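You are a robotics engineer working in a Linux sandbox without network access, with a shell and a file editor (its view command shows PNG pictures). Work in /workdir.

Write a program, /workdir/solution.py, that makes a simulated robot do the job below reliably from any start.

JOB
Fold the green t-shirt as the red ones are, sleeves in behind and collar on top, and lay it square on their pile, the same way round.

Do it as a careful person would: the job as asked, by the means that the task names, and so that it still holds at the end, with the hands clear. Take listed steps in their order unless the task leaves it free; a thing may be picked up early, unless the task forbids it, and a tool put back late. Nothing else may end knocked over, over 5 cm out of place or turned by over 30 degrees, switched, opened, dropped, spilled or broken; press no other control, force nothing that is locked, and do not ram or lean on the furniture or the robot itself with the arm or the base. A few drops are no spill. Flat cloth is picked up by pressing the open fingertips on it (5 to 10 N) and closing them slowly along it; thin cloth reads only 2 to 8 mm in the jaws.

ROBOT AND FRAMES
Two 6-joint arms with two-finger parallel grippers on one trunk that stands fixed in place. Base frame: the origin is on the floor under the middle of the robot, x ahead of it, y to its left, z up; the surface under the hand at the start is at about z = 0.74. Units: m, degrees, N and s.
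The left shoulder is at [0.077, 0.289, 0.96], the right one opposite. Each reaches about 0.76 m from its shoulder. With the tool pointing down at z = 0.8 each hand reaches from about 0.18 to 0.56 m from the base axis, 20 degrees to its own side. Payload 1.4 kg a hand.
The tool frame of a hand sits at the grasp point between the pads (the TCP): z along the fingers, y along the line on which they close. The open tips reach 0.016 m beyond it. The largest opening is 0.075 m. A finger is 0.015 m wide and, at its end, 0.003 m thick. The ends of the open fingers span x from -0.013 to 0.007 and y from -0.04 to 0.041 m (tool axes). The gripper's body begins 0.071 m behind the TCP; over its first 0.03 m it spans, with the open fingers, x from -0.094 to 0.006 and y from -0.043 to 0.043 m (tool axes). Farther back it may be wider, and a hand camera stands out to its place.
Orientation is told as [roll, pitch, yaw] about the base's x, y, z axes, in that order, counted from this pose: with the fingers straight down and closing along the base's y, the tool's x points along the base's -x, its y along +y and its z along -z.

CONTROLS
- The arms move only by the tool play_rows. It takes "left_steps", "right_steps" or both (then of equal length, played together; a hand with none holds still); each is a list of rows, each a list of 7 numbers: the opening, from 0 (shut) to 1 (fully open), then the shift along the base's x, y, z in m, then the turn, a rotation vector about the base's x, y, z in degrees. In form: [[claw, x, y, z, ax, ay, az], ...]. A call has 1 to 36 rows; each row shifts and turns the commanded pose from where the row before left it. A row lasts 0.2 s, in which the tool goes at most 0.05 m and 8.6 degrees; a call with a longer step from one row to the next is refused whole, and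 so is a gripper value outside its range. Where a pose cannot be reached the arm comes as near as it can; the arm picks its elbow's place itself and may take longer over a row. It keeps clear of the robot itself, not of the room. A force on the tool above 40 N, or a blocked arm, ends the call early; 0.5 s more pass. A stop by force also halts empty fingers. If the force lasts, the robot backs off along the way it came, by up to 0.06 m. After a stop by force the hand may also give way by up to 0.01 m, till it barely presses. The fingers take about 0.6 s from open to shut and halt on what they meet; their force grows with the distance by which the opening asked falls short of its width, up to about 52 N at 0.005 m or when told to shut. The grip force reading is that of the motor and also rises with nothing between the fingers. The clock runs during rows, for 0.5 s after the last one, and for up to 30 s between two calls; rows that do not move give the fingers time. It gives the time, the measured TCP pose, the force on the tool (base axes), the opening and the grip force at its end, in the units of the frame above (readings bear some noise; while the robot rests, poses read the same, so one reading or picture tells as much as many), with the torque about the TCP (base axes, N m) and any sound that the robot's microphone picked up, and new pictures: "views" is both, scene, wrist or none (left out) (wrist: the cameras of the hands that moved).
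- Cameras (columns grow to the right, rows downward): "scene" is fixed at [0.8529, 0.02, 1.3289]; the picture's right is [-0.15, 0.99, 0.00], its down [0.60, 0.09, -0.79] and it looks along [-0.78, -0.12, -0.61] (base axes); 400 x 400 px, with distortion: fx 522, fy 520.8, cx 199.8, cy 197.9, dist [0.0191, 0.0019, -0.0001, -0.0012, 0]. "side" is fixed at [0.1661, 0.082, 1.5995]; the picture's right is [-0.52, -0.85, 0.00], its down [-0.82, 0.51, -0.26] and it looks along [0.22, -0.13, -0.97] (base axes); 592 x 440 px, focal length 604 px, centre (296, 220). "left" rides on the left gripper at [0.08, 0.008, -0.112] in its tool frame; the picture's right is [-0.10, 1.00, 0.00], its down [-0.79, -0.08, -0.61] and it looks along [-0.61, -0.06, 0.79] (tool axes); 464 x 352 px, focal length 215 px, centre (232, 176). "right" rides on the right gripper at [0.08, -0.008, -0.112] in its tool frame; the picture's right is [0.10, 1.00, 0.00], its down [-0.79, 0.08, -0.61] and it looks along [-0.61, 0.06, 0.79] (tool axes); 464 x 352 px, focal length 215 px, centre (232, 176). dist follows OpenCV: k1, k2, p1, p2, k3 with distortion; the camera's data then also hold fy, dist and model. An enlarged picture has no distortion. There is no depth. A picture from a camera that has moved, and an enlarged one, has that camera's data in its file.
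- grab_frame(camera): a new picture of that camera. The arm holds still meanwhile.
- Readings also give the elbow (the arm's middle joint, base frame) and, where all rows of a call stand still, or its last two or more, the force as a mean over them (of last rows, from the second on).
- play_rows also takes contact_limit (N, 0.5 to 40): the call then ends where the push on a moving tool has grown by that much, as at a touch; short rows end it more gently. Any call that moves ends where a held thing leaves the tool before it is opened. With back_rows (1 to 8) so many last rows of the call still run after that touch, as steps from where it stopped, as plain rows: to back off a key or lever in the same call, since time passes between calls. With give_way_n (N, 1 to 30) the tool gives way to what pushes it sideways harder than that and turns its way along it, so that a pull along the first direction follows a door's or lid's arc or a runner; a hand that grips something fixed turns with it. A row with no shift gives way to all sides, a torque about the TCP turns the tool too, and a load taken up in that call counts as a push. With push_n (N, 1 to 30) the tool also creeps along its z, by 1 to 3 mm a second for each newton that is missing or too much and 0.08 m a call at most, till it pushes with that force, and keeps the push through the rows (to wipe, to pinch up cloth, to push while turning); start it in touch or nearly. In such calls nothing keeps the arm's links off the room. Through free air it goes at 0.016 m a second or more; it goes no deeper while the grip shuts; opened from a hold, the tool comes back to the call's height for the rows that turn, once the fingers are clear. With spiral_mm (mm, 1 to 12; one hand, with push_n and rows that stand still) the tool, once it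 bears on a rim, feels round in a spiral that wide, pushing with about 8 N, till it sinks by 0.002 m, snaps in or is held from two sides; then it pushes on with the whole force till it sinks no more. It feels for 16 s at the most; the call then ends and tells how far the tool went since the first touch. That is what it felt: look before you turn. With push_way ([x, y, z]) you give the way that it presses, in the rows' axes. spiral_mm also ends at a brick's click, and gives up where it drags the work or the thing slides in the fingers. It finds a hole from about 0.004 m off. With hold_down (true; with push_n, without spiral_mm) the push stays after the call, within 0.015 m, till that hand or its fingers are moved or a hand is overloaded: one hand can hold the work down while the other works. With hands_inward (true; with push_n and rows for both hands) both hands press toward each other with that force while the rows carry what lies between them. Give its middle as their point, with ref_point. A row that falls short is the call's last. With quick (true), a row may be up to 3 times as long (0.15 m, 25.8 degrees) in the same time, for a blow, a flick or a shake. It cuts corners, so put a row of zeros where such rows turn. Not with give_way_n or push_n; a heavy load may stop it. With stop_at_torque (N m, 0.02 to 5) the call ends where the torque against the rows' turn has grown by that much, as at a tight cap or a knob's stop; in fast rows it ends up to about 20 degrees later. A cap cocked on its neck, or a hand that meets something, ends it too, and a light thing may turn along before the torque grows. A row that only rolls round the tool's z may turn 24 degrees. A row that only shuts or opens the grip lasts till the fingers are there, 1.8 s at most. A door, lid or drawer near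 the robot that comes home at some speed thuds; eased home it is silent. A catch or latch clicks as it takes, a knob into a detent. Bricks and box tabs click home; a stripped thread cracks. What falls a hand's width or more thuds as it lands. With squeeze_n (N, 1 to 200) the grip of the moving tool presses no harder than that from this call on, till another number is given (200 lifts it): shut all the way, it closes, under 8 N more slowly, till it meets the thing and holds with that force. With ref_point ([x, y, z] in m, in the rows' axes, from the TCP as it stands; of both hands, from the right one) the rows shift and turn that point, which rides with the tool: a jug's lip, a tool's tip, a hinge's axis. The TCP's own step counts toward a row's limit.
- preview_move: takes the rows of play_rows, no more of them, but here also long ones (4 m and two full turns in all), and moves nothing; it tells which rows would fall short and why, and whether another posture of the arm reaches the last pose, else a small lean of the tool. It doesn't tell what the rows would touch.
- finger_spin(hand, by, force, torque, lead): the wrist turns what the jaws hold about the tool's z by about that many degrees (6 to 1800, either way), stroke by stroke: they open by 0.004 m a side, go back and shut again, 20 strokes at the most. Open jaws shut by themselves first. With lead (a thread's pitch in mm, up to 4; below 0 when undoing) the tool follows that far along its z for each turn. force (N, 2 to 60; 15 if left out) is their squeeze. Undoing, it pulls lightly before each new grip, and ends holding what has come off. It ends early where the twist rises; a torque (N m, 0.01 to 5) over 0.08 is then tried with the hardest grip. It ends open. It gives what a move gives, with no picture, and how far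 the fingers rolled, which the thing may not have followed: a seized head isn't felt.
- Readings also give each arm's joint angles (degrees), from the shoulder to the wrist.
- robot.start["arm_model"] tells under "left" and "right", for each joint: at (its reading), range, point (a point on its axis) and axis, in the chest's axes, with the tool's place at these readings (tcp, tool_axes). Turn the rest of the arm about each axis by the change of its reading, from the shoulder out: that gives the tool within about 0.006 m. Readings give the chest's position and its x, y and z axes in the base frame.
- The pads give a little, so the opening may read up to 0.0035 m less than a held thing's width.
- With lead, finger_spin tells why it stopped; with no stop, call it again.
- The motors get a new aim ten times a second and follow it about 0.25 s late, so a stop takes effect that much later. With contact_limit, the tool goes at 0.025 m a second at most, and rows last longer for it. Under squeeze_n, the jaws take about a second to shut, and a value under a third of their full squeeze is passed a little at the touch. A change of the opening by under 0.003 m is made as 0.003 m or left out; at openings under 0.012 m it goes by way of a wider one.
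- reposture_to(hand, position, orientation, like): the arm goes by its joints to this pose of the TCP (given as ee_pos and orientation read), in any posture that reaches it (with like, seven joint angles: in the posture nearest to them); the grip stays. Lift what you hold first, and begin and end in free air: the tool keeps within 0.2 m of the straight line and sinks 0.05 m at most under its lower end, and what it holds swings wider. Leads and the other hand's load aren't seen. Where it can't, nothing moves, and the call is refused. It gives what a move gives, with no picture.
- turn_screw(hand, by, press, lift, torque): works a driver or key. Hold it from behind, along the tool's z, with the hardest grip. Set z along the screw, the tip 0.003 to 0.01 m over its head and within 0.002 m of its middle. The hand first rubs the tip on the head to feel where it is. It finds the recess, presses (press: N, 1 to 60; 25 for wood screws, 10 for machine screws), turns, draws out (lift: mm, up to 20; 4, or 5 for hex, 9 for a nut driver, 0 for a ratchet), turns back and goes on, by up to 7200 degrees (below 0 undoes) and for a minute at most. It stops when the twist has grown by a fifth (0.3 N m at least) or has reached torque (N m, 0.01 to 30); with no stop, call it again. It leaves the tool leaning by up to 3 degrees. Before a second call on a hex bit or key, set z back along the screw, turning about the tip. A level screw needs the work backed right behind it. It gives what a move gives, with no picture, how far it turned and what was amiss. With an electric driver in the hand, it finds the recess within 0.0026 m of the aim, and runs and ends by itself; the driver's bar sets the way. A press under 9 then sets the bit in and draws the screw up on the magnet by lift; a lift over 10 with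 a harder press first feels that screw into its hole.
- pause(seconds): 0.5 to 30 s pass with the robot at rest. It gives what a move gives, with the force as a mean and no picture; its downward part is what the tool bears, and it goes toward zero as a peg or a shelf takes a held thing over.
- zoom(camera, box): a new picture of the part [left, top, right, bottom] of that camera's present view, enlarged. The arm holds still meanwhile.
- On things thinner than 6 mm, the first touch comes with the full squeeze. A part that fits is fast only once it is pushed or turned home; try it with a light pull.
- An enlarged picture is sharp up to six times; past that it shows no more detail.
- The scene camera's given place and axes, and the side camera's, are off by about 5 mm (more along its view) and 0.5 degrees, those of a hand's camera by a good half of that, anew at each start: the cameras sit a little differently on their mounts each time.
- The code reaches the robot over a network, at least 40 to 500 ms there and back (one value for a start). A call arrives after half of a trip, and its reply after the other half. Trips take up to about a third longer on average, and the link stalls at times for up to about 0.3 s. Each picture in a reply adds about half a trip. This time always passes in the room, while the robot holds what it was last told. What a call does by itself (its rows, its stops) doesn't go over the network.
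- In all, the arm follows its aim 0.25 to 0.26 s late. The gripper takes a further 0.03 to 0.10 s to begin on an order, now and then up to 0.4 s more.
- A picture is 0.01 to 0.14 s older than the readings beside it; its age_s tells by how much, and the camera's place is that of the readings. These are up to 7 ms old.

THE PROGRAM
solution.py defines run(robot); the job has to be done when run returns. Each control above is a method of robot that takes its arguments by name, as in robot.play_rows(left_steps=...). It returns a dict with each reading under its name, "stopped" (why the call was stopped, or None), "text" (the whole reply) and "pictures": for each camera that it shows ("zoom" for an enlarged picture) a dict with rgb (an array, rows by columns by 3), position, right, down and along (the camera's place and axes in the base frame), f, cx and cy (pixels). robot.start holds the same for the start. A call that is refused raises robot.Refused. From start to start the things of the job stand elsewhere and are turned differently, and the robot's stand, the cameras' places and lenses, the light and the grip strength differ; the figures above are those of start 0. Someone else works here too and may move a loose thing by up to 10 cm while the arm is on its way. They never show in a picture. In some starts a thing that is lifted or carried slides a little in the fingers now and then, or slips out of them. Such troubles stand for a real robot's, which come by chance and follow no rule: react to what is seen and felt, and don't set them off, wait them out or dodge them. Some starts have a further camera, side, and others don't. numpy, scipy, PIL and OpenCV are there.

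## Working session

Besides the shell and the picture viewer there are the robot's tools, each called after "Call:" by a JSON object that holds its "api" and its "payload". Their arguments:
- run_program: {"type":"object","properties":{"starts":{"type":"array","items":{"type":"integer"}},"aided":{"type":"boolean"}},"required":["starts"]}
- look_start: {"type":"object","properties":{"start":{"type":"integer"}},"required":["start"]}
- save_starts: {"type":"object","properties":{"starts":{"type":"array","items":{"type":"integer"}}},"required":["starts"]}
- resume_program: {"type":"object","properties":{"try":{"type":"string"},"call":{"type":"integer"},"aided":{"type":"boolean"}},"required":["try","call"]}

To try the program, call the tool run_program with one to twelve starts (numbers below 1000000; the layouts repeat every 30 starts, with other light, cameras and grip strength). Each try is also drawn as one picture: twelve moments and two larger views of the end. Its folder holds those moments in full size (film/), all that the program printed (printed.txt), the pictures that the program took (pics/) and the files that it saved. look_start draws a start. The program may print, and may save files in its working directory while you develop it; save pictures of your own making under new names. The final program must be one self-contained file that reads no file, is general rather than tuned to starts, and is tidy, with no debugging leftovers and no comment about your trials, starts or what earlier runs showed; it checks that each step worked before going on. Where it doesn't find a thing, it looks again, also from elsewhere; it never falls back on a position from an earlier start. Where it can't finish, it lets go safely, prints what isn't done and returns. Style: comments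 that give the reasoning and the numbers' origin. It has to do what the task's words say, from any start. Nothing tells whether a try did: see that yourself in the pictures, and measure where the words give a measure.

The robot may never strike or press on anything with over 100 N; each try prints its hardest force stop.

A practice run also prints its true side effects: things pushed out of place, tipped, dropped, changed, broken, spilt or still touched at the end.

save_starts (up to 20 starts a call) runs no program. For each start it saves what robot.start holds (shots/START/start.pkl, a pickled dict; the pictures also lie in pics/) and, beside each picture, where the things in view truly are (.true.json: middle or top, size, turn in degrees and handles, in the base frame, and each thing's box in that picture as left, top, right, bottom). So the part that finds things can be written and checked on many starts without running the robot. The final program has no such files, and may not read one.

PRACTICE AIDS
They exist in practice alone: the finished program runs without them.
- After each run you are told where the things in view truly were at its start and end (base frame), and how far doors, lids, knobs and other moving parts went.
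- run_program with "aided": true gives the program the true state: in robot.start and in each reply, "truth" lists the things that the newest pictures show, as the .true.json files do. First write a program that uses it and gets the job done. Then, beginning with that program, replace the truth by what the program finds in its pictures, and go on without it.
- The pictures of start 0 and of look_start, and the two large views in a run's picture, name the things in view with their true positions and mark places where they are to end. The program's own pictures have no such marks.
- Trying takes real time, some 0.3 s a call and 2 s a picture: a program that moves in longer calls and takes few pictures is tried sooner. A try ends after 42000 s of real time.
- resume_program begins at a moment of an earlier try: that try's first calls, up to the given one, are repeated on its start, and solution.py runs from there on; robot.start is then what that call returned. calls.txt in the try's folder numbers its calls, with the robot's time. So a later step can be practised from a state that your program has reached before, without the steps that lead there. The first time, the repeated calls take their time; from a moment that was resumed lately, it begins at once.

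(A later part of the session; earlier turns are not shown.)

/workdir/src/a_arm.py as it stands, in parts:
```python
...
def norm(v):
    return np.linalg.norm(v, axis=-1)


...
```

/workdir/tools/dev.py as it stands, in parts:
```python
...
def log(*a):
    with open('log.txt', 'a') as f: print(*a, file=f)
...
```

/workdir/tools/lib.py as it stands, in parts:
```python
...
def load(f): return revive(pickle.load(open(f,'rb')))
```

```bash
cd /workdir; ls runs | tail -14; ls runs/026_start132 | head; for d in runs/024_start* runs/026_start*; do echo "== $d"; grep -aE "after_strip|after_half|^.{0,14}box|lies|fault" $d/log.txt | cut -c1-170 | grep -aE "box|lies" | head -5; done | head -120
```

```text
024_start97
025_start112
026_start122
026_start123
026_start124
026_start125
026_start128
026_start129
026_start132
026_start135
026_start137
026_start138
026_start141
026_start149
calls.txt
film
film.png
log.txt
pics
printed.txt
s_184_fold_scene.jpg
s_185_fold_side.jpg
s_186_fold_left.jpg
s_187_fold_right.jpg
== runs/024_start100
== runs/024_start101
   # box [ 0.358 -0.   ] -85.9 [0.414 0.181] out 0.008 in 0.013 creases 4.0
   # box [0.352 0.106] 91.4 [0.2   0.187] out 0.009 in 0.009 creases 0.1
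   # box [ 0.355 -0.572] 1.2 [0.208 0.194] out 0.01 in 0.015 creases 2.0
   # lies [0.003 0.004] 1.2 [0.21  0.194] askew 0.014 out 0.01 fill 1.02 chest [-0.051 -0.005] creases 0.0
== runs/024_start103
   # box [ 0.36  -0.004] -88.4 [0.421 0.186] out 0.01 in 0.011 creases 4.9
   # box [0.357 0.1  ] 90.6 [0.21  0.188] out 0.007 in 0.009 creases 10.3
   # box [ 0.41  -0.578] -0.7 [0.211 0.203] out 0.005 in 0.016 creases 2.9
   # lies [-0.001  0.002] -0.7 [0.213 0.203] askew 0.011 out 0.005 fill 0.99 chest [-0.051  0.002] creases 1.1
== runs/024_start104
   # box [ 0.361 -0.044] -87.0 [0.418 0.182] out 0.009 in 0.018 creases 0.7
   # box [0.354 0.057] 91.6 [0.213 0.185] out 0.006 in 0.007 creases 14.8
   # box [ 0.454 -0.676] 4.3 [0.217 0.2  ] out 0.007 in 0.017 creases 0.0
   # lies [0.001 0.003] 3.2 [0.223 0.2  ] askew 0.014 out 0.007 fill 0.98 chest [-0.066 -0.018] creases 0.0
== runs/024_start109
   # box [ 0.358 -0.007] -88.7 [0.415 0.18 ] out 0.009 in 0.018 creases 5.7
   # box [0.355 0.096] 89.4 [0.208 0.182] out 0.003 in 0.007 creases 11.3
   # box [ 0.352 -0.627] 1.8 [0.211 0.191] out 0.006 in 0.014 creases 1.1
   # lies [-0.003 -0.002] 0.4 [0.216 0.191] askew 0.01 out 0.006 fill 1.0 chest [-0.058 -0.012] creases 0.3
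== runs/024_start112
   # box [ 0.363 -0.001] -86.8 [0.415 0.19 ] out 0.007 in 0.016 creases 6.6
   # box [0.358 0.097] 92.1 [0.209 0.191] out 0.007 in 0.009 creases 8.2
   # box [ 0.349 -0.477] 1.4 [0.22 0.2 ] out 0.012 in 0.008 creases 5.6
   # lies [-0.002  0.007] 1.4 [0.221 0.2  ] askew 0.015 out 0.012 fill 1.02 chest [-0.068  0.002] creases 0.4
== runs/024_start113
   # box [ 0.356 -0.086] -88.4 [0.418 0.183] out 0.013 in 0.014 creases 5.4
   # box [0.354 0.02 ] 92.4 [0.208 0.189] out 0.003 in 0.009 creases 4.0
   # box [ 0.392 -0.718] 3.5 [0.212 0.19 ] out 0.002 in 0.008 creases 0.5
   # lies [-0.007  0.011] 3.5 [0.213 0.19 ] askew 0.021 out 0.002 fill 1.01 chest [-0.049 -0.02 ] creases 0.4
== runs/024_start117
   # box [ 0.357 -0.082] -88.1 [0.417 0.183] out 0.011 in 0.014 creases 4.4
   # box [0.353 0.02 ] 89.9 [0.216 0.187] out 0.014 in 0.009 creases 5.2
   # box [ 0.44  -0.718] 1.3 [0.217 0.189] out 0.022 in 0.012 creases 0.7
   # lies [-0.006  0.005] 1.3 [0.22  0.189] askew 0.013 out 0.022 fill 1.02 chest [-0.062 -0.015] creases 0.0
   # box [ 0.36  -0.084] -88.2 [0.418 0.193] out 0.008 in 0.016 creases 4.2
== runs/024_start90
   # box [0.358 0.026] -86.9 [0.414 0.186] out 0.008 in 0.017 creases 3.3
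   # box [0.351 0.124] 92.1 [0.206 0.188] out 0.008 in 0.007 creases 14.5
   # box [ 0.392 -0.417] 5.9 [0.211 0.184] out 0.008 in 0.005 creases 2.2
   # lies [-0.011  0.012] 5.9 [0.212 0.184] askew 0.029 out 0.008 fill 1.03 chest [-0.059 -0.01 ] creases 0.0
   # box [ 0.396 -0.424] 2.5 [0.21  0.191] out 0.006 in 0.005 creases 3.5
== runs/024_start92
   # box [ 0.369 -0.069] -87.6 [0.415 0.182] out 0.013 in 0.014 creases 2.0
   # box [0.356 0.03 ] 85.9 [0.219 0.193] out 0.006 in 0.022 creases 1.5
   # box [ 0.507 -0.71 ] 1.6 [0.223 0.259] out 0.006 in 0.026 creases 3.2
   # box [ 0.507 -0.711] 1.4 [0.223 0.261] out 0.006 in 0.026 creases 3.1
== runs/024_start96
   # box [ 0.365 -0.03 ] -88.8 [0.42  0.183] out 0.01 in 0.012 creases 6.5
   # box [0.361 0.076] 88.5 [0.201 0.186] out 0.007 in 0.008 creases 0.5
   # box [ 0.365 -0.66 ] 0.6 [0.206 0.196] out 0.007 in 0.014 creases 1.0
   # lies [0.004 0.012] -1.0 [0.209 0.196] askew 0.017 out 0.007 fill 1.01 chest [-0.047 -0.007] creases 0.0
== runs/024_start97
   # box [ 0.362 -0.005] -88.1 [0.422 0.181] out 0.009 in 0.02 creases 4.5
   # box [0.358 0.099] 91.6 [0.209 0.184] out 0.004 in 0.009 creases 16.5
   # box [ 0.396 -0.515] 5.8 [0.216 0.183] out 0.012 in 0.01 creases 1.5
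   # lies [-0.001  0.015] 4.9 [0.216 0.183] askew 0.028 out 0.012 fill 1.02 chest [-0.062 -0.018] creases 0.0
   # box [ 0.401 -0.519] 2.6 [0.21  0.184] out 0.009 in 0.008 creases 2.3
== runs/026_start122
   # box [ 0.394 -0.071] -88.7 [0.419 0.172] out 0.01 in 0.016 creases 0.5
   # box [0.389 0.034] 90.7 [0.212 0.179] out 0.007 in 0.009 creases 9.7
   # box [ 0.515 -0.744] -5.2 [0.208 0.182] out 0.004 in 0.009 creases 0.8
   # lies [ 0.012 -0.02 ] -6.4 [0.209 0.182] askew 0.033 out 0.004 fill 1.02 chest [-0.051 -0.02 ] creases 0.3
   # box [ 0.503 -0.741] -0.2 [0.215 0.183] out 0.003 in 0.004 creases 3.9
== runs/026_start123
   # box [0.357 0.03 ] -85.9 [0.419 0.185] out 0.008 in 0.014 creases 1.9
   # box [0.351 0.132] 92.0 [0.21  0.194] out 0.007 in 0.011 creases 20.0
   # box [ 0.405 -0.426] 1.4 [0.214 0.189] out 0.006 in 0.009 creases 1.6
   # lies [0.003 0.002] 1.4 [0.215 0.189] askew 0.011 out 0.006 fill 1.02 chest [-0.064 -0.01 ] creases 0.1
== runs/026_start124
   # box [ 0.356 -0.03 ] -88.4 [0.42  0.184] out 0.008 in 0.015 creases 0.8
   # box [0.35  0.077] 88.9 [0.205 0.186] out 0.008 in 0.008 creases 15.9
   # box [ 0.366 -0.696] -8.2 [0.209 0.189] out 0.004 in 0.015 creases 1.7
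   # lies [ 0.009 -0.018] -9.4 [0.21  0.189] askew 0.033 out 0.004 fill 1.0 chest [-0.06  -0.013] creases 0.3
   # box [ 0.35  -0.693] -0.3 [0.216 0.189] out 0.004 in 0.006 creases 2.3
== runs/026_start125
   # box [ 0.363 -0.008] -88.0 [0.416 0.185] out 0.009 in 0.023 creases 3.8
   # box [0.355 0.   ] -86.6 [0.416 0.179] out 0.012 in 0.014 creases 1.9
   # box [0.348 0.101] 90.2 [0.214 0.187] out 0.004 in 0.01 creases 13.9
   # box [ 0.366 -0.588] -5.0 [0.218 0.186] out 0.006 in 0.008 creases 2.7
   # lies [ 0.01  -0.012] -5.0 [0.221 0.186] askew 0.02 out 0.005 fill 1.0 chest [-0.069 -0.011] creases 0.0
== runs/026_start128
   # box [ 0.36  -0.024] -88.8 [0.421 0.18 ] out 0.01 in 0.013 creases 0.1
   # box [0.356 0.079] 91.8 [0.213 0.188] out 0.003 in 0.01 creases 12.8
   # box [ 0.408 -0.675] 3.1 [0.213 0.192] out 0.007 in 0.01 creases 0.7
   # lies [0.005 0.002] 3.1 [0.214 0.192] askew 0.014 out 0.007 fill 1.01 chest [-0.057 -0.019] creases 0.2
== runs/026_start129
   # box [ 0.364 -0.004] -90.0 [0.407 0.184] out 0.012 in 0.017 creases 2.7
   # box [0.363 0.097] 91.6 [0.2   0.189] out 0.012 in 0.008 creases 14.0
   # box [ 0.351 -0.488] -5.1 [0.21 0.19] out 0.004 in 0.006 creases 2.0
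   # lies [-0.001 -0.009] -6.3 [0.212 0.19 ] askew 0.024 out 0.004 fill 1.01 chest [-0.056 -0.014] creases 0.2
   # box [ 0.362 -0.475] 0.9 [0.21 0.19] out 0.005 in 0.006 creases 1.0
== runs/026_start132
   # box [0.361 0.027] -87.8 [0.386 0.185] out 0.023 in 0.015 creases 1.7
   # box [0.358 0.114] 88.8 [0.2   0.197] out 0.01 in 0.009 creases 16.0
   # box [ 0.404 -0.434] -6.4 [0.204 0.187] out 0.014 in 0.009 creases 3.3
   # lies [-0.    -0.011] -8.3 [0.205 0.187] askew 0.031 out 0.014 fill 1.02 chest [-0.052  0.004] creases 1.2
   # box [ 0.413 -0.426] -3.8 [0.2   0.196] out 0.006 in 0.008 creases 5.4
== runs/026_start135
   # box [0.357 0.028] -88.0 [0.422 0.178] out 0.011 in 0.011 creases 5.8
   # box [0.353 0.13 ] 92.9 [0.212 0.181] out 0.003 in 0.009 creases 14.5
   # box [ 0.403 -0.439] 0.9 [0.211 0.183] out 0.003 in 0.005 creases 0.4
   # lies [ 0.001 -0.007] -0.9 [0.212 0.183] askew 0.013 out 0.003 fill 1.02 chest [-0.052 -0.018] creases 0.0
== runs/026_start137
   # box [ 0.357 -0.005] -86.3 [0.41  0.178] out 0.014 in 0.015 creases 3.3
   # box [0.347 0.095] 90.6 [0.205 0.189] out 0.008 in 0.009 creases 18.8
   # box [ 0.465 -0.583] -0.5 [0.21  0.186] out 0.004 in 0.007 creases 3.3
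   # lies [ 0.011 -0.014] -1.7 [0.212 0.186] askew 0.018 out 0.004 fill 1.02 chest [-0.057 -0.015] creases 0.8
== runs/026_start138
   # box [ 0.356 -0.003] -86.5 [0.424 0.183] out 0.01 in 0.012 creases 0.5
   # box [0.349 0.099] 92.9 [0.216 0.185] out 0.006 in 0.007 creases 7.6
   # box [ 0.364 -0.593] -1.7 [0.22 0.19] out 0.007 in 0.012 creases 0.2
   # lies [ 0.008 -0.008] -1.7 [0.221 0.19 ] askew 0.01 out 0.007 fill 1.0 chest [-0.064 -0.014] creases 0.0
== runs/026_start141
   # box [0.356 0.03 ] -89.3 [0.42  0.183] out 0.012 in 0.012 creases 8.8
   # box [0.355 0.134] 93.1 [0.203 0.185] out 0.003 in 0.006 creases 7.7
   # box [ 0.411 -0.427] 3.9 [0.211 0.191] out 0.006 in 0.008 creases 6.4
   # lies [ 0.    -0.002] 3.9 [0.211 0.191] askew 0.02 out 0.006 fill 1.02 chest [-0.053 -0.014] creases 1.5
   # box [ 0.419 -0.425] -2.6 [0.209 0.191] out 0.007 in 0.008 creases 3.0
```

```bash
cd /workdir; cat tools/dev.py; cat tools/mock.py | head -150
```

```text
# ======================= development harness (not part of the final program)
import time, pickle, os, traceback
cv2.setNumThreads(1)
np.set_printoptions(precision=3, suppress=True, linewidth=200)
_T0 = time.time()
_N = [0]
def log(*a):
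    with open('log.txt', 'a') as f: print(*a, file=f)
def _plain(v):
    if isinstance(v, dict): return {k: _plain(x) for k, x in v.items()}
    if isinstance(v, (list, tuple)): return [_plain(x) for x in v]
    if type(v).__module__ in ('numpy', 'builtins') : return v
    return {'__cls__': type(v).__name__, **{k: _plain(x) for k, x in vars(v).items() if k not in ('robot', 'xy', 'reply')}}
def trace(tag, *a, **data):
    log('   #', tag, *a)
    if data:
        with open(f'tr_{_N[0]:03d}_{tag}.pkl', 'wb') as f: pickle.dump(_plain(dict(data, truth=_TR[0], call=_N[0])), f)
_TR = [None];_RED = {}
class Recorder:
    def __init__(s, robot): s._r = robot; s.start = robot.start; s.Refused = robot.Refused; s._truth(robot.start)
    def _truth(s, r):
        for t in r.get('truth') or []:
            if 'red' in t['name']:
                k, now = round(t['centre'][2], 2) > 0.76, (t['centre'][:2], t['yaw'])
                if _RED.get(k) != now: _RED[k] = now; log('   R', 'top' if k else 'low', *now)
            if 'green' in t['name'] and t != _TR[0]:
                _TR[0] = t; log('   T', {k: t.get(k) for k in ('own_corners', 'neck', 'top_z')})
    def __getattr__(s, name):
        def call(**kw):
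            r = getattr(s._r, name)(**kw); _N[0] += 1
            o = f"{_N[0]} [{r.get('time', 0):.1f}|{time.time()-_T0:.0f}] {name}"
            if name == 'play_rows':
                for h in HANDS:
                    if h + '_steps' in kw: o += f" {h[0]}{len(kw[h+'_steps'])}:{np.array(r[h+'_ee_pos'])} F{r[h+'_ft_force']} w{r[h+'_gripper_width']}"
            for k, v in r.items():
                if k not in ('stopped', 'text', 'time', 'pictures', 'truth', 'chest position', 'chest axes', 'arm_model', 'stops so far', 'taken') and not k.startswith(('left_', 'right_')) and 'joints allow' not in k: o += f' |!! {k}: {v}'
            if r.get('stopped'): o += ' STOPPED'
            log(o); s._truth(r)
            return r
        return call

def snap(rig,tag,cams=('scene','side')):
    for c in cams:
        if c in rig.robot.start['pictures']:
            cv2.imwrite(f's_{_N[0]:03d}_{tag}_{c}.jpg',rig.robot.grab_frame(camera=c)['pictures'][c]['rgb'][...,::-1])
def variant(robot):
    p=robot.start['left_ee_pos']
    m=re.search(r'start(\d+)',os.getcwd())
    return int(m.group(1)) if m else int(round(abs(p[0])*1e4+abs(p[1])*1e4))
def guarded(f):
    def run(robot):
        try: f(Recorder(robot))
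        except Exception as e:
            log(traceback.format_exc());print('EXC',repr(e)[:80])
    return run
# kinematic stand-in for the robot: catches crashes, refused rows and unreachable poses. usage: mock.py room_id
import sys,os,shutil
src=open('/workdir/solution.py').read()
os.makedirs('/tmp/mock',exist_ok=True);shutil.rmtree('/tmp/mock');os.makedirs('/tmp/mock');os.chdir('/tmp/mock')
exec(compile(src,'/workdir/solution.py','exec'))
Calibration.SAG=0;Calibration.fit=lambda s,v:([s.place(x) for x in v],1000)[1]
LAY={'0':((0.41,-0.431),0,(0.44,0.03)),'2':((0.51,-0.73),0,(0.47,-0.3)),'9':((0.36,-0.48),0,(0.33,-0.03)),'27':((0.46,-0.73),0,(0.48,-0.35)),
 '10':((0.126,-0.595),-45,(0.39,-0.32)),'16':((0.725,-0.08),45,(0.45,0.225)),'25':((0.80,-0.15),45,(0.54,0.12)),'20':((0.731,0.41),90,(0.32,0.36))}
class Mock:
    class Refused(Exception): pass
    def __init__(s,lay):
        c,yaw,heap=LAY[lay];s.pile=Box(c,yaw,(0.229,0.189));s.table=Box(s.pile.world([0.185,0.35]),yaw,(0.8,1.12))
        s.g=Grid((0.5,0),1.2,0.003);s.shape=np.array([[.1,0],[.05,.09],[-.04,.11],[-.12,.02],[-.08,-.07],[.04,-.12]])+heap
        s.cmd={h:forward(h,np.array([30,15,85,78,90,30.])) for h in HANDS};s.w={h:0.075 for h in HANDS};s.t=0;s.span=0.5;s.hold={h:0 for h in HANDS};s.paint();s.start=s.reply(HANDS)
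    def paint(s):
        im=np.zeros(s.g.shape+(3,),np.uint8)+np.uint8([120,118,115]);im[s.g.fill(s.table.corners())>0]=(200,160,105)
        im[s.g.fill(s.pile.corners())>0]=(150,55,55);im[s.g.fill(Box(s.pile.world([-.04,0]),s.pile.yaw,(.09,.03)).corners())>0]=(220,220,215)
        im[s.g.fill(s.shape)>0]=(60,92,60)
        if getattr(s,'print_',None) is not None: im[s.g.fill(s.print_)>0]=(220,220,215)
        s.im=im
    def actual(s,h):
        p,R=s.cmd[h];low=(p+R@TIP)[2]-0.01*math.hypot(R[0,2],R[1,2])
        if all(s.hold.values()):
            d=s.cmd[OTHER[h]][0]-p;over=norm(d)-s.span
            if over>0 and inverse(h,p+unit(d)*over/2,R) is not None: p=p+unit(d)*over/2
        return p+[0,0,max(0,TABLE-low)],R
    def pic(s,h):
        p,R=s.actual(h);k=SIDE[h]
        along=unit(R@[-0.61,-0.06*k,0.79]);right=unit(R@[-0.1*k,1,0]);right=unit(right-along*(right@along));down=np.cross(along,right)
        C=p+R@[0.08,0.008*k,-0.112];K=np.array([[215,0,231.5],[0,215,175.5],[0,0,1]]);x,y=s.g.corner-C[:2]
        A=np.array([[0,-s.g.step,x],[-s.g.step,0,y],[0,0,TABLE-C[2]]])
        rgb=cv2.warpPerspective(s.im,K@np.array([right,down,along])@A,(464,352))
        return dict(rgb=rgb,position=C,right=right,down=down,along=along,f=215,cx=232,cy=176)
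    def reply(s,cams=()):
        r=dict(time=s.t,stopped=None,text='',pictures={h:s.pic(h) for h in cams})
        for h in HANDS:
            p,R=s.actual(h);q=inverse(h,p,R)
            r[h+'_ee_pos']=p;r[h+'_joint angles']=np.insert(q,2,0);r[h+'_gripper_width']=s.w[h];r[h+'_ft_force']=[0,0,0]
        return r
    def grab_frame(s,camera): return dict(pictures=s.reply([camera])['pictures'])
    def reposture_to(s,hand,position,orientation,like):
        s.cmd[hand]=(np.array(position),Rotation.from_euler('xyz',orientation,degrees=True).as_matrix()@DOWN);s.t+=2;return s.reply()
    def preview_move(s,**kw): return dict(text='fine')
    def pause(s,seconds): s.t+=seconds;return s.reply()
    def play_rows(s,views='none',quick=False,**kw):
        st={h:np.array(kw[h+'_steps']) for h in HANDS if h+'_steps' in kw};n={len(v) for v in st.values()};assert len(n)==1;n=n.pop();assert 1<=n<=36
        for i in range(n):
            for h,v in st.items():
                r=v[i];m=3 if quick else 1;assert 0<=r[0]<=1 and norm(r[1:4])<=0.05*m and norm(r[4:])<=8.6*m,r
                p,R=s.cmd[h];s.cmd[h]=(p+r[1:4],Rotation.from_rotvec(r[4:],degrees=True).as_matrix()@R)
                q=inverse(h,*s.cmd[h])
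                if q is None or (q<LOW-.01).any() or (q>HIGH+.01).any(): print('!! out of range',h,i,q,s.cmd[h][0])
                if r[0]>0.05: s.w[h]=r[0]*0.075;s.hold[h]=0
                elif s.w[h]>0.004: s.hold[h]=s.cmd[h][0][2]<0.84;s.w[h]=0.003*s.hold[h];s.span=max(0.3,norm(s.cmd['left'][0]-s.cmd['right'][0])+0.05)
                c,rad=body(h,inverse(h,*s.actual(h)))
                if (c[3:,2]-rad[3:]).min()<TABLE-0.005: print('!! low',h,(c[:,2]-rad).round(3))
            g=gap({h:inverse(h,*s.actual(h)) for h in HANDS})
            if g<0.01: (a,ra),(b,rb)=(body(h,inverse(h,*s.actual(h))) for h in HANDS);G=norm(a[:,None]-b)-ra[:,None]-rb;print('!! arms near',round(g,3),_N[0],i,np.unravel_index(G.argmin(),G.shape))
        s.t+=n*0.2+0.6
        return s.reply(list(st) if views!='none' else ())
M=Mock(sys.argv[1])
variant=lambda r:int(os.environ.get('V',0))
_tr=trace
def trace(tag,*a,**d):
    _tr(tag,*a)
    if tag=='pinched': mock_hook(M,a,d);M.paint()
def mock_hook(M,a,d):
    import inspect
    fr={f.function:f.frame for f in inspect.stack()};J=fr['pinch'].f_locals['self'];y=J.middle;M.print_=None
    def up(b): M.shape=b.world(FLAT);M.print_=Box(b.world(PRINT),0,(.05,.05)).corners()
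    def bund(b): M.shape=b.corners();M.print_=Box(b.world([-.04,-.012]),0,(.06,.06)).corners()
    if 'spread' in fr:
        M.n=getattr(M,'n',0)+1
        if M.n%2: M.shape=np.array([[.5,0.08],[.46,.12],[.3,-.2],[.44,-.05]])+[0,y]
        else: b=Box((max(.27,J.front)+.28,y),176,(0,0));M.shape=b.world(np.c_[FLAT[:,0].clip(None,.3),FLAT[:,1]])
    elif 'lay_by_side' in fr: up(Box((J.side_lanes()[0].centre[0]+.175,y+0.18),-87,(0,0)))
    elif 'lay_by_hem' in fr: lane=J.hem_lanes()[0];up(Box(lane.world([-.012,0]),lane.yaw+float(os.environ.get('T',5)),(0,0)))
    elif 'turn_over' in fr: M.b=b=Box((max(0.362,M.table.corners()[:,0].min()+.11),y+0.2),-90,(0,0));M.shape=b.world(np.c_[FLAT[:,0],FLAT[:,1].clip(-0.088)])
    elif 'fold_far_side' in fr: M.shape=M.b.world(np.c_[FLAT[:,0],FLAT[:,1].clip(-0.088,0.09)])
    elif 'fold_in_half' in fr: bund(Box(M.b.world([0.11,0]),88,(0.22,0.18)))
    elif 'onto_pile' in fr: bund(Box(M.pile.world([0,0.02]),M.pile.yaw+9,(.22,.18)))
    elif 'nudge' in fr: bund(Box(M.pile.world([0,0.002]),M.pile.yaw+1,(.22,.18)))
try: run(M)
finally:
    if len(sys.argv)>2: print(open('log.txt').read())
    print('time',M.t,'calls',_N[0],'cpu',time.process_time())
```

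```bash
cd /workdir; cat /tmp/t65.py; python3 /tmp/t65.py 026; cat /tmp/t66.py; python3 /tmp/t66.py; cat shots/0/pics/*side*.true.json | head -80
```

```text
import pickle,glob,re,sys,numpy as np,math
np.set_printoptions(precision=1,suppress=True,linewidth=200)
rows=[]
for d0 in sorted(glob.glob(f'/workdir/runs/{sys.argv[1]}_start*')):
    fs=sorted(glob.glob(d0+'/tr_*_after_pile.pkl'))
    if not fs: continue
    t=pickle.load(open(fs[0],'rb'))['truth']
    m=re.search(r'R top \[([-\d.]+), ([-\d.]+)\] ([-\d.]+)',open(d0+'/log.txt').read());c=np.array([float(m[1]),float(m[2])]);yaw=float(m[3])+90
    a=math.radians(yaw);R=np.array([[math.cos(a),-math.sin(a)],[math.sin(a),math.cos(a)]])
    L=lambda p:(np.asarray(p)[...,:2]-c)@R*100
    k=L(t['corners']);k=k[np.lexsort((k[:,1]>0,k[:,0]>0))]
    print(d0.split('start')[1],'redyaw',yaw,'corners',k.ravel(),'hem',L(t['own_corners'][:2]).ravel(),'neck',L(t['neck']),t['top_z'],{k:v for k,v in t.items() if k not in('corners','own_corners','neck','top_z','box','name')} if not rows else '')
    if 'start92' not in d0: rows.append(k.ravel())
print(np.mean(rows,0))
122 redyaw 1.0 corners [-10.9  -9.4  -8.5   8.6  10.1 -11.9  13.    6. ] hem [11.5  0.1 10.9 -7.7] neck [ 7.5 -3.4] 0.815 {'centre': [0.499, -0.745, 0.793], 'lies_open': 0.29}
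123 redyaw 1.0 corners [-11.1  -8.3 -10.7   9.9  11.4  -8.   10.8   9.8] hem [10.5  3.2  9.9 -6.2] neck [ 7.1 -1.1] 0.818 
124 redyaw 1.0 corners [-11.6  -9.2  -7.7   9.1   8.5 -12.1  12.8   5.3] hem [11.  -1.7  8.6 -8.9] neck [ 6.3 -4.2] 0.82 
125 redyaw 1.0 corners [-11.5  -9.5  -9.2   9.2  11.  -10.7  13.3   6.6] hem [11.7  0.5 10.  -9.6] neck [ 7.  -2.8] 0.814 
128 redyaw 1.0 corners [-10.8  -9.3 -11.    9.3  10.5  -8.1  10.7  10.3] hem [11.   4.2  9.5 -3.7] neck [ 7.  -1.4] 0.813 
129 redyaw 1.0 corners [-12.3  -9.3  -9.7   9.8   8.4 -11.6  11.1   6.9] hem [10.   0.9  8.7 -8.9] neck [ 6.  -3.3] 0.814 
132 redyaw 1.0 corners [-12.   -8.9  -8.6  10.    8.  -12.1  11.1   6.2] hem [  9.8  -0.1   7.9 -12. ] neck [ 7.3 -3.3] 0.84 
135 redyaw 1.0 corners [-11.4  -9.8 -11.    8.6   9.6 -10.4  10.4   8.5] hem [10.1  2.6  9.7 -5. ] neck [ 7.2 -1.5] 0.815 
137 redyaw 1.0 corners [-10.  -10.4  -9.3   8.7  11.2 -10.5  11.6   8.2] hem [11.5  1.4 11.4 -8. ] neck [ 7.6 -2.1] 0.816 
138 redyaw 1.0 corners [-11.8  -9.2  -9.2   9.7  10.8  -9.9  12.    8.2] hem [11.5  1.4 10.6 -5.6] neck [ 7.4 -2.1] 0.814 
141 redyaw 1.0 corners [-11.2  -9.9 -10.8   8.5  10.7  -9.    9.9  10.4] hem [10.4  3.4 10.4 -5.5] neck [ 7.3 -0.8] 0.821 
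149 redyaw 1.0 corners [-12.2  -9.7  -9.5   8.7   9.  -11.6  11.5   6.2] hem [11.  -1.   8.5 -9.7] neck [ 7.3 -3.7] 0.818 
[-11.4  -9.4  -9.6   9.2   9.9 -10.5  11.5   7.7]
import pickle,glob,re,sys,numpy as np,math
np.set_printoptions(precision=1,suppress=True,linewidth=200)
for d0 in sorted(glob.glob('/workdir/runs/02[46]_start*')):
    L=open(d0+'/log.txt').read()
    for m in re.finditer(r'# after_half.*?\n   # box (.*?) out.*?\n(.*?)# (lies .*?|lie .*?)\n',L,re.S):
        seg=m[2]
        tow=re.search(r'# tow \[(.*?)\] (\S+) (\S+)',seg);p=re.search(r"# pinched .*?array\(\[(.*?)\]\), array\(\[(.*?)\]\), (\S+), (\S+), ([\d.]+)\)",seg)
        if not tow or not p: continue
        k=[int(x) for x in tow[1].split(',')].index(int(tow[2]))
        T=re.findall(r"'neck': \[(.*?)\], 'top_z': ([\d.]+)",seg)
        c=np.array(m[1].split(']')[0].strip('[ ').split(),float);n0=np.array(T[0][0].split(','),float)
        e=np.array(p[1].replace(',',' ').split(),float)[:2]-np.array(p[2].replace(',',' ').split(),float)
        print(d0[14:].replace('_start',' '),m[1][m[1].index(']')+1:],'neck',(n0[:2]-c)*100,'straight',(0.2,0.17,0.14,0.11,0.08,0.04)[k],'w',p[5],'yaw/tilt',p[3],p[4],'err',e*1000,'=>',m[3][5:32])
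024 101  91.4 [0.2   0.187] neck [-1.1  8.7] straight 0.2 w 0.0071 yaw/tilt 1 0.0 err [4. 7.] => [0.003 0.004] 1.2 [0.21  0.
024 103  90.6 [0.21  0.188] neck [-1.   0.5] straight 0.2 w 0.0076 yaw/tilt 1 0.0 err [2. 6.] => [-0.001  0.002] -0.7 [0.213
024 104  91.6 [0.213 0.185] neck [0.4 0.7] straight 0.2 w 0.0067 yaw/tilt 2 0.0 err [3. 4.] => [0.001 0.003] 3.2 [0.223 0.
024 109  89.4 [0.208 0.182] neck [ 0.7 -0.6] straight 0.2 w 0.008 yaw/tilt -1 0.0 err [0. 4.] => [-0.003 -0.002] 0.4 [0.216 
024 112  92.1 [0.209 0.191] neck [0.8 1.3] straight 0.2 w 0.0078 yaw/tilt 2 3.0 err [4. 5.] => [-0.002  0.007] 1.4 [0.221 
024 113  92.4 [0.208 0.189] neck [ 2.6 -0.2] straight 0.2 w 0.0075 yaw/tilt 2 0.0 err [1. 5.] => [-0.007  0.011] 3.5 [0.213 
024 117  89.9 [0.216 0.187] neck [1.9 5.6] straight 0.2 w 0.0074 yaw/tilt 0 0.0 err [-2.  2.] => [-0.006  0.005] 1.3 [0.22  
024 117  91.8 [0.216 0.197] neck [1.1 0.4] straight 0.2 w 0.0073 yaw/tilt 2 0.0 err [1. 6.] => [-0.007  0.003] 0.8 [0.222 
024 90  92.1 [0.206 0.188] neck [ 1.6 -0.9] straight 0.17 w 0.0073 yaw/tilt 2 4.0 err [1. 7.] => [-0.011  0.012] 5.9 [0.212 
024 92  85.9 [0.219 0.193] neck [-2.   5.7] straight 0.14 w 0.0075 yaw/tilt -4 0.0 err [2. 5.] => .41 -178 0.057
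024 96  88.5 [0.201 0.186] neck [0.1 7.8] straight 0.2 w 0.0075 yaw/tilt -2 0.0 err [3. 6.] => [0.004 0.012] -1.0 [0.209 0
024 97  91.6 [0.209 0.184] neck [1.3 1.2] straight 0.2 w 0.0082 yaw/tilt 2 0.0 err [0. 4.] => [-0.001  0.015] 4.9 [0.216 
026 122  90.7 [0.212 0.179] neck [1.6 0.5] straight 0.08 w 0.0088 yaw/tilt 1 0.0 err [0. 2.] => [ 0.012 -0.02 ] -6.4 [0.209
026 123  92.0 [0.21  0.194] neck [0.5 0.3] straight 0.2 w 0.0078 yaw/tilt 2 6.0 err [2. 6.] => [0.003 0.002] 1.4 [0.215 0.
026 124  88.9 [0.205 0.186] neck [ 1.1 -0.5] straight 0.2 w 0.009 yaw/tilt -1 0.0 err [-1.  8.] => [ 0.009 -0.018] -9.4 [0.21 
026 125  -86.6 [0.416 0.179] neck [  1.  -21.2] straight 0.2 w 0.0027 yaw/tilt -87 36.0 err [6. 0.] => [ 0.01  -0.012] -5.0 [0.221
026 128  91.8 [0.213 0.188] neck [ 1.8 -1.6] straight 0.2 w 0.0074 yaw/tilt 2 0.0 err [4. 6.] => [0.005 0.002] 3.1 [0.214 0.
026 129  91.6 [0.2   0.189] neck [1.5 7.5] straight 0.2 w 0.0078 yaw/tilt 2 0.0 err [-1.  7.] => [-0.001 -0.009] -6.3 [0.212
026 132  88.8 [0.2   0.197] neck [ 1.6 -0.3] straight 0.14 w 0.0059 yaw/tilt -1 0.0 err [1. 6.] => [-0.    -0.011] -8.3 [0.205
026 132  92.2 [0.21  0.197] neck [ 0.1 -1.8] straight 0.2 w 0.0073 yaw/tilt 2 7.0 err [0. 6.] => [0.004 0.001] -0.9 [0.218 0
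026 135  92.9 [0.212 0.181] neck [ 0.7 -1.1] straight 0.17 w 0.0078 yaw/tilt 3 3.0 err [0. 4.] => [ 0.001 -0.007] -0.9 [0.212
026 137  90.6 [0.205 0.189] neck [1.8 3. ] straight 0.2 w 0.0074 yaw/tilt 1 0.0 err [-1.  3.] => [ 0.011 -0.014] -1.7 [0.212
026 138  92.9 [0.216 0.185] neck [0.6 1. ] straight 0.2 w 0.0081 yaw/tilt 3 0.0 err [-2.  4.] => [ 0.008 -0.008] -1.7 [0.221
026 141  93.1 [0.203 0.185] neck [-0.6 -1. ] straight 0.2 w 0.0073 yaw/tilt 3 6.0 err [-1.  5.] => [ 0.    -0.002] 3.9 [0.211 
026 149  93.1 [0.206 0.184] neck [0.8 1.3] straight 0.2 w 0.0086 yaw/tilt 3 6.0 err [1. 8.] => [ 0.002 -0.018] -5.1 [0.211
{"time_s": 0.0, "things": [{"name": "green t-shirt", "centre": [0.445, 0.033, 0.767], "corners": [[0.327, 0.019, 0.742], [0.502, -0.09, 0.758], [0.547, 0.026, 0.746], [0.416, 0.17, 0.742]], "top_z": 0.816, "own_corners": [[0.434, 0.119, 0.742], [0.435, 0.077, 0.742], [0.497, -0.016, 0.741], [0.393, 0.094, 0.751]], "lies_open": 0.24, "neck": [0.438, 0.127, 0.743], "box": [179, 121, 287, 264]}, {"name": "folded red t-shirt", "centre": [0.41, -0.431, 0.771], "size": [0.189, 0.229, 0.021], "yaw": -89.0, "tilt": 0, "foot_top_z": [0.761, 0.782], "box": [437, 46, 583, 138]}, {"name": "folded red t-shirt", "centre": [0.42, -0.427, 0.75], "size": [0.189, 0.229, 0.021], "yaw": -91.0, "tilt": 0, "foot_top_z": [0.738, 0.762], "box": [463, 107, 497, 142]}]}
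```

```bash
cd /workdir; cat > /tmp/t70.py <<'E'
import pickle,glob,re,sys,numpy as np,math
np.set_printoptions(precision=1,suppress=True,linewidth=200)
def own(t):
    k=np.array(t['corners'])[:,:2];c=k.mean(0)
    n=np.array(t['neck'][:2])-c
    e=[k[1]-k[0]+k[2]-k[3],k[3]-k[0]+k[2]-k[1]];e=[x/np.linalg.norm(x) for x in e]
    u=max(e,key=lambda x:abs(x@n));u=u*np.sign(u@n);v=np.array([-u[1],u[0]])
    return np.array([n@u,n@v])*100
for run in sys.argv[1:]:
  rows=[]
  for d0 in sorted(glob.glob(f'/workdir/runs/{run}_start*')):
    o=[]
    for tag in ('strip','half','pile'):
        fs=sorted(glob.glob(d0+f'/tr_*_after_{tag}.pkl'))
        if fs: o.append(own(pickle.load(open(fs[0],'rb'))['truth']))
    nf=re.search(r'near fold (\S+) (\S+)',open(d0+'/log.txt').read())
    print(d0.split('start')[1],*o,nf and nf.groups())
    if len(o)==3: rows.append(o)
  print(np.median(rows,0).ravel())
E
python3 /tmp/t70.py 024 026
```

```text
100 None
101 [21.2 -1.7] [9.6 0.7] [ 8.4 -0.3] ('-0.077', '-0.08')
103 [21.1 -1.7] [1.2 0. ] [ 8.1 -0.7] ('-0.078', '-0.084')
104 [21.2 -0.8] [0.6 0.3] [ 6.6 -1.3] ('-0.086', '-0.082')
109 [20.6  0.8] [ 0.8 -0.5] [ 7.1 -2.5] ('-0.086', '-0.083')
112 [21.5  0.5] [0.7 0.2] [ 6.8 -1.9] ('-0.072', '-0.094')
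113 [20.7  1.8] [ 1.5 -0. ] [ 7.6 -2.5] ('-0.088', '-0.095')
117 [21.  -0.2] [ 2.  -1.2] [ 5.9 -1.5] ('-0.09', '-0.086')
90 [20.7  1.4] [2.5 0.7] [ 7.3 -1.8] ('-0.074', '-0.089')
92 [20.9 -1.8] [6.4 3.4] [ 5.6 -1.5] ('-0.079', '-0.065')
96 [21.4 -1.3] [8.8 0.5] [ 8.  -0.4] ('-0.092', '-0.081')
97 [20.5  1.2] [1.5 0.3] [ 6.6 -2.7] ('-0.081', '-0.089')
[21.  -0.2  1.5  0.3  7.1 -1.5]
122 [20.5  0.8] [0.9 0.4] [ 6.8 -1. ] ('-0.09', '-0.1')
123 [20.8  1.9] [0.7 0.6] [ 7. -2.] ('-0.073', '-0.097')
124 [21.2  0.5] [1.  0.4] [ 6.2 -1.5] ('-0.083', '-0.087')
125 [21.1  1.6] [ 5.2 -2.4] [ 6.2 -1.2] ('-0.089', '-0.084')
128 [21.6  0.7] [1.2 1. ] [ 7.  -2.3] ('-0.094', '-0.097')
129 [20.3  1.6] [ 0.8 -0.6] [ 6.9 -1.4] ('-0.084', '-0.092')
132 [18.6  0.9] [2.1 0.2] [ 8.  -0.7] ('-0.071', '-0.084')
135 [20.8  0.1] [ 0.5 -0.1] [ 7.8 -0.6] ('-0.091', '-0.096')
137 [20.3  1.3] [ 1.3 -1.1] [ 6.7 -1. ] ('-0.078', '-0.099')
138 [21.2 -0.4] [ 0.9 -0.4] [ 7.  -1.5] ('-0.081', '-0.092')
141 [21.3 -0.2] [0.8 0.3] [ 7.5 -1.3] ('-0.076', '-0.095')
149 [20.7  0.4] [ 1.6 -0.4] [ 7.8 -1.3] ('-0.079', '-0.09')
[20.8  0.7  1.   0.   7.  -1.3]
```

```bash
cd /workdir; ls old; grep -n "places = {\"left\"" old/src_02*/f_job.py; grep -n "^STRIP_WIDTH" old/src_02*/f_job.py; cat src/d_shirt.py; cat src/d_see.py
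```

```text
calib.py
kin.py
src_010
src_012
src_015
src_017
src_018
src_019
src_020
src_021
src_023
src_024
src_024b
src_026
xlib.py
old/src_020/f_job.py:235:        places = {"left": np.array([0.016, FOLD_LINE + 0.022]), "right": np.array([0.382, FOLD_LINE])}
old/src_021/f_job.py:238:        places = {"left": np.array([0.016, FOLD_LINE + 0.022]), "right": np.array([0.382, FOLD_LINE])}
old/src_023/f_job.py:247:        places = {"left": np.array([0.016, FOLD_LINE + 0.022]), "right": np.array([0.382, FOLD_LINE])}
old/src_024/f_job.py:256:        places = {"left": np.array([0.016, FOLD_LINE + 0.022]), "right": np.array([0.382, FOLD_LINE])}
old/src_024b/f_job.py:256:        places = {"left": np.array([0.016, FOLD_LINE + 0.022]), "right": np.array([0.382, FOLD_LINE])}
old/src_026/f_job.py:259:        places = {"left": np.array([0.016, FOLD_LINE + 0.022]), "right": np.array([0.382, FOLD_LINE + 0.005])}
old/src_023/f_job.py:8:STRIP_WIDTH = 0.182 # between the two side folds, with their rounded edges
old/src_024/f_job.py:8:STRIP_WIDTH = 0.191 # between the two side folds, with the cloth that their rounded edges take up
old/src_024b/f_job.py:8:STRIP_WIDTH = 0.191 # between the two side folds, with the cloth that their rounded edges take up
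old/src_026/f_job.py:8:STRIP_WIDTH = 0.189 # between the two side folds, with the cloth that their rounded edges take up


# ---------------------------------------------------------------- the shirt's shape
# The flat shirt, as measured in top views: u runs from the hem to the collar, v to the side.

HEM_CORNER = np.array([0, 0.152])
ARMPIT = np.array([0.252, 0.155])
CUFF = np.array([0.25, 0.198])
SLEEVE_TIP = np.array([0.335, 0.236])
SHOULDER_SEAM = np.array([0.392, 0.13])
COLLAR_TIP = np.array([0.428, 0.048])
NECK = np.array([0.412, 0])
PRINT = np.array([0.25, 0])
HALF_OUTLINE = [("hem", np.zeros(2)), ("side", HEM_CORNER), ("sleeve", ARMPIT), ("sleeve", CUFF), ("sleeve", SLEEVE_TIP),
                ("shoulder", SHOULDER_SEAM), ("neck", COLLAR_TIP), (None, NECK)]
FLAT = np.array([p for _, p in HALF_OUTLINE] + [p * [1, -1] for _, p in HALF_OUTLINE[-2:0:-1]])


def flat_rim():
    """Points 1 cm apart round the flat shirt, their outward normals and what they belong to."""
    points, normals, parts = [], [], []
    for side in (1, -1):
        for (part, a), (_, b) in zip(HALF_OUTLINE, HALF_OUTLINE[1:]):
            count = round(norm(b - a) / 0.01)
            points += [(a + (b - a) * (k + 0.5) / count) * [1, side] for k in range(count)]
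            normals += [turned(unit(b - a), 90) * [1, side]] * count
            parts += [part + "+-"[side < 0]] * count
    return np.array(points), np.array(normals), np.array(parts)


RIM, RIM_NORMALS, RIM_PARTS = flat_rim()


class Lie(Box):
    """A way in which the flat shirt may lie, fitted to as much of an outline as it explains.
    With `about`, a place on the shirt, only the rim near that place counts."""

    def __init__(self, centre, yaw, top, about=None):
        super().__init__(centre, yaw, (0, 0))
        self.top = top
        heed = np.ones(len(RIM)) if about is None else np.exp(-(norm(RIM - about) / 0.13)**2)
        for slack in (0.028, 0.021, 0.017, 0.014, 0.014, 0.014):
            rim, out = self.world(RIM), turned(RIM_NORMALS, self.yaw)
            apart = norm(rim[:, None] - top.rim) + 0.04 * (1 - out @ top.normals.T)
            self.fits = np.exp(-(apart.min(1) / slack)**2)
            pivot = heed @ rim / heed.sum()
            slopes = np.c_[out, (turned(rim - pivot, 90) * out).sum(1)]
            misses = ((top.rim[apart.argmin(1)] - rim) * out).sum(1)
            step = np.linalg.solve(slopes.T @ (slopes * (heed * self.fits)[:, None]) + np.diag([0.3, 0.3, 0.01]),
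                                   slopes.T @ (misses * heed * self.fits))
            self.centre = pivot + step[:2] + turned(self.centre - pivot, math.degrees(step[2]))
            self.yaw = wrap(self.yaw + math.degrees(step[2]))
        self.share = heed @ self.fits / heed.sum()
        # The length of rim that is found, less a charge for cloth outside the shirt's shape.
        beyond = (top.shirt & (top.grid.fill(self.world(FLAT)) == 0)).sum() * top.grid.step**2
        self.merit = 0.01 * self.fits.sum() - 12 * beyond

    def near(self, place):
        """The fit round one place. A pleat across the chest brings the two ends up to 9 cm closer."""
        slides = np.array([0, 0.03, 0.06, 0.09]) * np.sign(PRINT[0] - place[0])
        return max((Lie(self.world([slide, 0]), self.yaw, self.top, place) for slide in slides), key=lambda fit: fit.share)

    def shows(self, *parts):
        """How much of these parts' rim is found in the outline, from 0 to 1."""
        return self.fits[np.isin(RIM_PARTS, parts)].mean()

    def corner(self, place, outward, within):
        """The outline's outermost point near a corner of the shirt, or None."""
        rim = self.local(self.top.rim)
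        near = np.flatnonzero(norm(rim - place) < within)
        return self.top.rim[near[(rim[near] @ outward).argmax()]] if len(near) else None

    def hem_corner(self, side):
        return self.corner(HEM_CORNER * [1, side], [-1, 0.6 * side], 0.09)

    def sleeve_tip(self, side):
        return self.corner(SLEEVE_TIP * [1, side], [0.5, side], 0.1)

    def print_shows(self):
        """The area of print on the chest."""
        return (np.abs(self.local(self.top.grid.xy[self.top.printed]) - PRINT) < 0.11).all(1).sum() * self.top.grid.step**2


def find_lies(top):
    """The likely ways in which the shirt lies, best first. Each pair of a rim point and an
    outline point that face the same way votes for a place; the best are then refined."""
    points, normals = top.rim, top.normals
    corner, found = points.mean(0) - 0.6, []
    for yaw in range(0, 360, 6):
        i, j = np.nonzero(turned(RIM_NORMALS, yaw) @ normals.T > 0.94)
        cells = ((points[j] - turned(RIM[i], yaw) - corner) / 0.008).astype(int).clip(0, 149)
        votes = np.bincount(cells[:, 0] * 150 + cells[:, 1], minlength=150**2).reshape(150, 150)
        votes = cv2.GaussianBlur(votes.astype(np.float32), (0, 0), 1)
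        found.append((votes.max(), corner + 0.008 * (np.array(divmod(votes.argmax(), 150)) + 0.5), yaw))
    peaks = [fit for k, fit in enumerate(found) if fit[0] >= max(found[k - 1][0], found[(k + 1) % 60][0])]
    lies = [Lie(centre, yaw, top) for _, centre, yaw in sorted(peaks, key=lambda fit: -fit[0])[:10]]
    return sorted(lies, key=lambda lie: -lie.merit)


# ---------------------------------------------------------------- seeing

def disc(radius):
    return cv2.getStructuringElement(cv2.MORPH_ELLIPSE, (2 * round(radius) + 1,) * 2)


def colours(view):
    """Green cloth, red cloth, wood and white print. The bounds lie midway between the
    log green/red of red cloth (-0.9), of wood (-0.25) and of green cloth (0.4)."""
    green_red, green_blue, light = chroma(view.rgb)
    green = (green_red > 0.05) & (green_blue > 0.16)
    red = (green_red < -0.58) & (green_blue < 0.25)
    wood = (green_red > -0.55) & (green_red <= 0.05) & (green_blue > 0.24) & (light > 3.6)
    white = (green_red > -0.3) & (green_blue < 0.16) & (light > 4.6)
    return np.dstack([green, red, wood, white]).astype(np.float32)


def patch(mask, grid, gap):
    """The largest piece of a mask, with gaps and holes (the print) closed."""
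    mask = cv2.morphologyEx(mask.astype(np.uint8), cv2.MORPH_OPEN, disc(1))
    mask = cv2.morphologyEx(mask, cv2.MORPH_CLOSE, disc(gap / 2 / grid.step))
    contours, _ = cv2.findContours(mask, cv2.RETR_EXTERNAL, cv2.CHAIN_APPROX_NONE)
    if not contours:
        return mask > 0, np.zeros((0, 2))
    contour = max(contours, key=cv2.contourArea)
    return cv2.fillPoly(np.zeros_like(mask), [contour], 1) > 0, grid.to_xy(contour[:, 0])


def even_outline(outline, step=0.005):
    """An outline smoothed and in even steps, with its outward normals."""
    closed = np.vstack([outline, outline[:1]])
    along = np.r_[0, np.cumsum(norm(np.diff(closed, axis=0)))]
    stops = np.arange(0, along[-1], step)
    points = gaussian_filter1d(np.c_[[np.interp(stops, along, x) for x in closed.T]].T, 0.8, axis=0, mode="wrap")
    normals = turned(unit(np.roll(points, -2, 0) - np.roll(points, 2, 0)), 90)
    return points, normals * np.sign(((points - points.mean(0)) * normals).sum())


class TopView:
    """Several pictures laid onto one level plane. Steep and near ones count most, as they
    misplace raised cloth least. Colours that are none of the known ones don't count."""

    def __init__(self, views, grid, z=TABLE + 0.003, slant=1.7):
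        self.views, self.grid, self.z = views, grid, z
        votes, total = np.zeros(grid.shape + (4,), np.float32), np.zeros(grid.shape, np.float32)
        for view in views:
            weight = view.sees(grid, slant, z) / ((0.2 + view.slant(grid)**2) * (view.C[2] - z))**2
            votes += view.warp(colours(view), grid, z) * weight[..., None]
            total += weight
        known = votes[..., :3].sum(2)
        self.seen = total > 0
        self.green, self.red, self.wood = np.moveaxis(votes[..., :3] > 0.5 * known[..., None] + 1e-6, -1, 0)
        self.white = votes[..., 3] > 0.5 * total + 1e-6
        amid = cv2.morphologyEx(self.green.astype(np.uint8), cv2.MORPH_CLOSE, disc(0.03 / grid.step)) > 0
        # Round the thick edge of the folded shirt the print runs out of sight, and leaves wide gaps.
        self.shirt, self.outline = patch(self.green | self.white & amid, grid, 0.045 if z > TABLE + 0.01 else 0.008)
        self.area = self.shirt.sum() * grid.step**2
        self.printed = (cv2.erode(self.shirt.astype(np.uint8), disc(0.012 / grid.step)) > 0) & (self.white | self.wood)
        self.rim, self.normals = even_outline(self.outline) if self.area > 0.001 else np.zeros((2, 0, 2))

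    def unseen(self):
        """Points just outside the shirt's outline that no picture shows."""
        beyond = self.rim + 0.012 * self.normals
        return beyond[~self.grid.look_up(self.seen, beyond)]

    def inward(self, tip):
        """The direction from a point of the outline into the cloth, and how much of the
        ground round that point is cloth: a half at an edge, a quarter at a corner."""
        cloth = self.grid.xy[self.shirt]
        near = cloth[norm(cloth - tip) < 0.045]
        return unit(near.mean(0) - tip), len(near) * self.grid.step**2 / (math.pi * 0.045**2)

    def creases(self, box):
        """The area of sharp dark lines inside the outline and the box, where one layer ends on another."""
        grid = Grid((self.rim.min(0) + self.rim.max(0)) / 2, np.ptp(self.rim, axis=0).max() / 2, 0.001)
        view = max(self.views, key=lambda v: (v.sees(grid, 1.7, self.z) / ((0.2 + v.slant(grid)**2) * (v.C[2] - self.z))**2).mean())
        green = (view.warp(colours(view)[..., 0], grid, self.z) > 0.9) & view.sees(grid, 3, self.z)
        light = view.warp(chroma(view.rgb)[2], grid, self.z)
        dark = cv2.morphologyEx(np.where(green, light, np.median(light[green])), cv2.MORPH_BLACKHAT, disc(10)) > 0.3
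        plain = cv2.erode(grid.fill(self.outline), disc(10), borderValue=0) & cv2.erode(green.astype(np.uint8), disc(3))
        return (dark * plain * grid.fill(box.corners())).sum() * grid.step**2

    def drift(self, view, xy):
        """How far from here a close view shows the cloth round xy, and what share
        of that neighbourhood still differs once this shift is allowed for."""
        near, wide = Grid(xy, 0.07, 0.002), Grid(xy, 0.11, 0.002)
        green, red, wood, _ = np.moveaxis(view.warp(colours(view), near, self.z), -1, 0)
        heed = view.sees(near, 2, self.z) * np.exp(-(norm(near.xy - xy) / 0.045)**2)
        heed = heed / (heed.sum() + 1)
        expected = cv2.GaussianBlur(self.grid.look_up(self.shirt, wide.xy).astype(np.float32), (0, 0), 1)
        differs = (heed * green).sum() + cv2.matchTemplate(expected, np.float32(heed * (red + wood - green)), cv2.TM_CCORR)
        shifts = Grid((0, 0), 0.04, 0.002).to_xy(np.dstack(np.meshgrid(np.arange(41), np.arange(41)))) * -1
        best = np.unravel_index((differs + 0.8 * norm(shifts)).argmin(), differs.shape)
        return shifts[best], differs[best]


class Box:
    """A rectangle on the table; `size` is along `yaw` and across it."""

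    def __init__(self, centre, yaw, size):
        self.centre, self.yaw, self.size = np.asarray(centre, float), yaw, np.asarray(size, float)

    def local(self, xy):
        return turned(np.asarray(xy)[..., :2] - self.centre, -self.yaw)

    def world(self, uv):
        return turned(uv, self.yaw) + self.centre

    def depth(self, xy):
        """How far inside the points lie; below 0 outside."""
        return (self.size / 2 - np.abs(self.local(xy))).min(-1)

    def corners(self):
        return self.world(np.array([[1, 1], [1, -1], [-1, -1], [-1, 1]]) * self.size / 2)


def area(box, step=0.06):
    """Points all over a Box."""
    u, v = (np.linspace(-side / 2, side / 2, int(side / step) + 2) for side in box.size)
    return box.world(np.dstack(np.meshgrid(u, v)).reshape(-1, 2))


def best_rectangle(score):
    """The corners (row, column) of the upright rectangle with the greatest sum; the second lies just outside."""
    sums, found = cv2.integral(score), []
    for top in range(len(score)):
        bands = sums[top:] - sums[top]
        gains = bands - np.minimum.accumulate(bands, axis=1)
        rows, right = np.unravel_index(gains.argmax(), gains.shape)
        found.append((gains[rows, right], (top, bands[rows, :right + 1].argmin()), (top + rows, right)))
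    return np.array(max(found)[1:])


def find_table(views):
    """The rectangle on which nearly all views agree to see wood or cloth. The floor and the walls may
    have a like colour, but lie off the table's plane, so that the views disagree and blur their edges."""
    grid = Grid((0.5, 0), 1.1, 0.008)
    votes, total = np.zeros(grid.shape, np.float32), np.zeros(grid.shape, np.float32)
    for view in views:
        seen = view.sees(grid, 3)
        votes += view.warp(colours(view)[..., :3].sum(2), grid) * seen
        total += seen
    middle, sure = (np.array(grid.shape) - 1) / 2, cv2.GaussianBlur(votes / (total + 1), (0, 0), 0.8)

    def upright(image, yaw):
        return cv2.warpAffine(image, cv2.getRotationMatrix2D(middle, -yaw, 1), grid.shape)

    # Turned the right way, the table's edges make sharp steps in the sums of the rows and the columns.
    yaw = max(np.arange(-45, 45, 0.5), key=lambda yaw: sum((np.diff(upright(sure, yaw).sum(axis))**4).sum() for axis in (0, 1)))
    first, beyond = best_rectangle(upright(cv2.morphologyEx(votes / (total + 0.01), cv2.MORPH_CLOSE, disc(3)), yaw) - 0.85)
    return Box(grid.to_xy(middle) + turned(middle - (first + beyond - 1) / 2, yaw) * grid.step, yaw, (beyond - first) * grid.step)


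def find_pile(views, grid, z):
    """The red pile as a Box whose yaw points to the collars, or None."""
    top = TopView(views, grid, z, 2.5)
    mask, outline = patch(top.red, grid, 0.03)
    if mask.sum() * grid.step**2 < 0.02:
        return None
    _, size, angle = cv2.minAreaRect(outline.astype(np.float32))
    pile = Box(outline.mean(0), angle + 90 * (size[1] > size[0]), (0, 0))
    # The outermost hundredth on each side is left out, as rounded corners and fringes lie there.
    low, high = np.percentile(pile.local(grid.xy[mask]), [1, 99], axis=0)
    pile = Box(pile.world((low + high) / 2), pile.yaw, (high - low) / 0.98)
    # The print is on the chest, below the collar, and runs on round the fold.
    printed = pile.local(grid.xy[(pile.depth(grid.xy) > 0.012) & mask & ~top.red])
    if len(printed) and printed[:, 0].mean() > 0:
        pile.yaw += 180
    pile.yaw = wrap(pile.yaw)
    return pile
```

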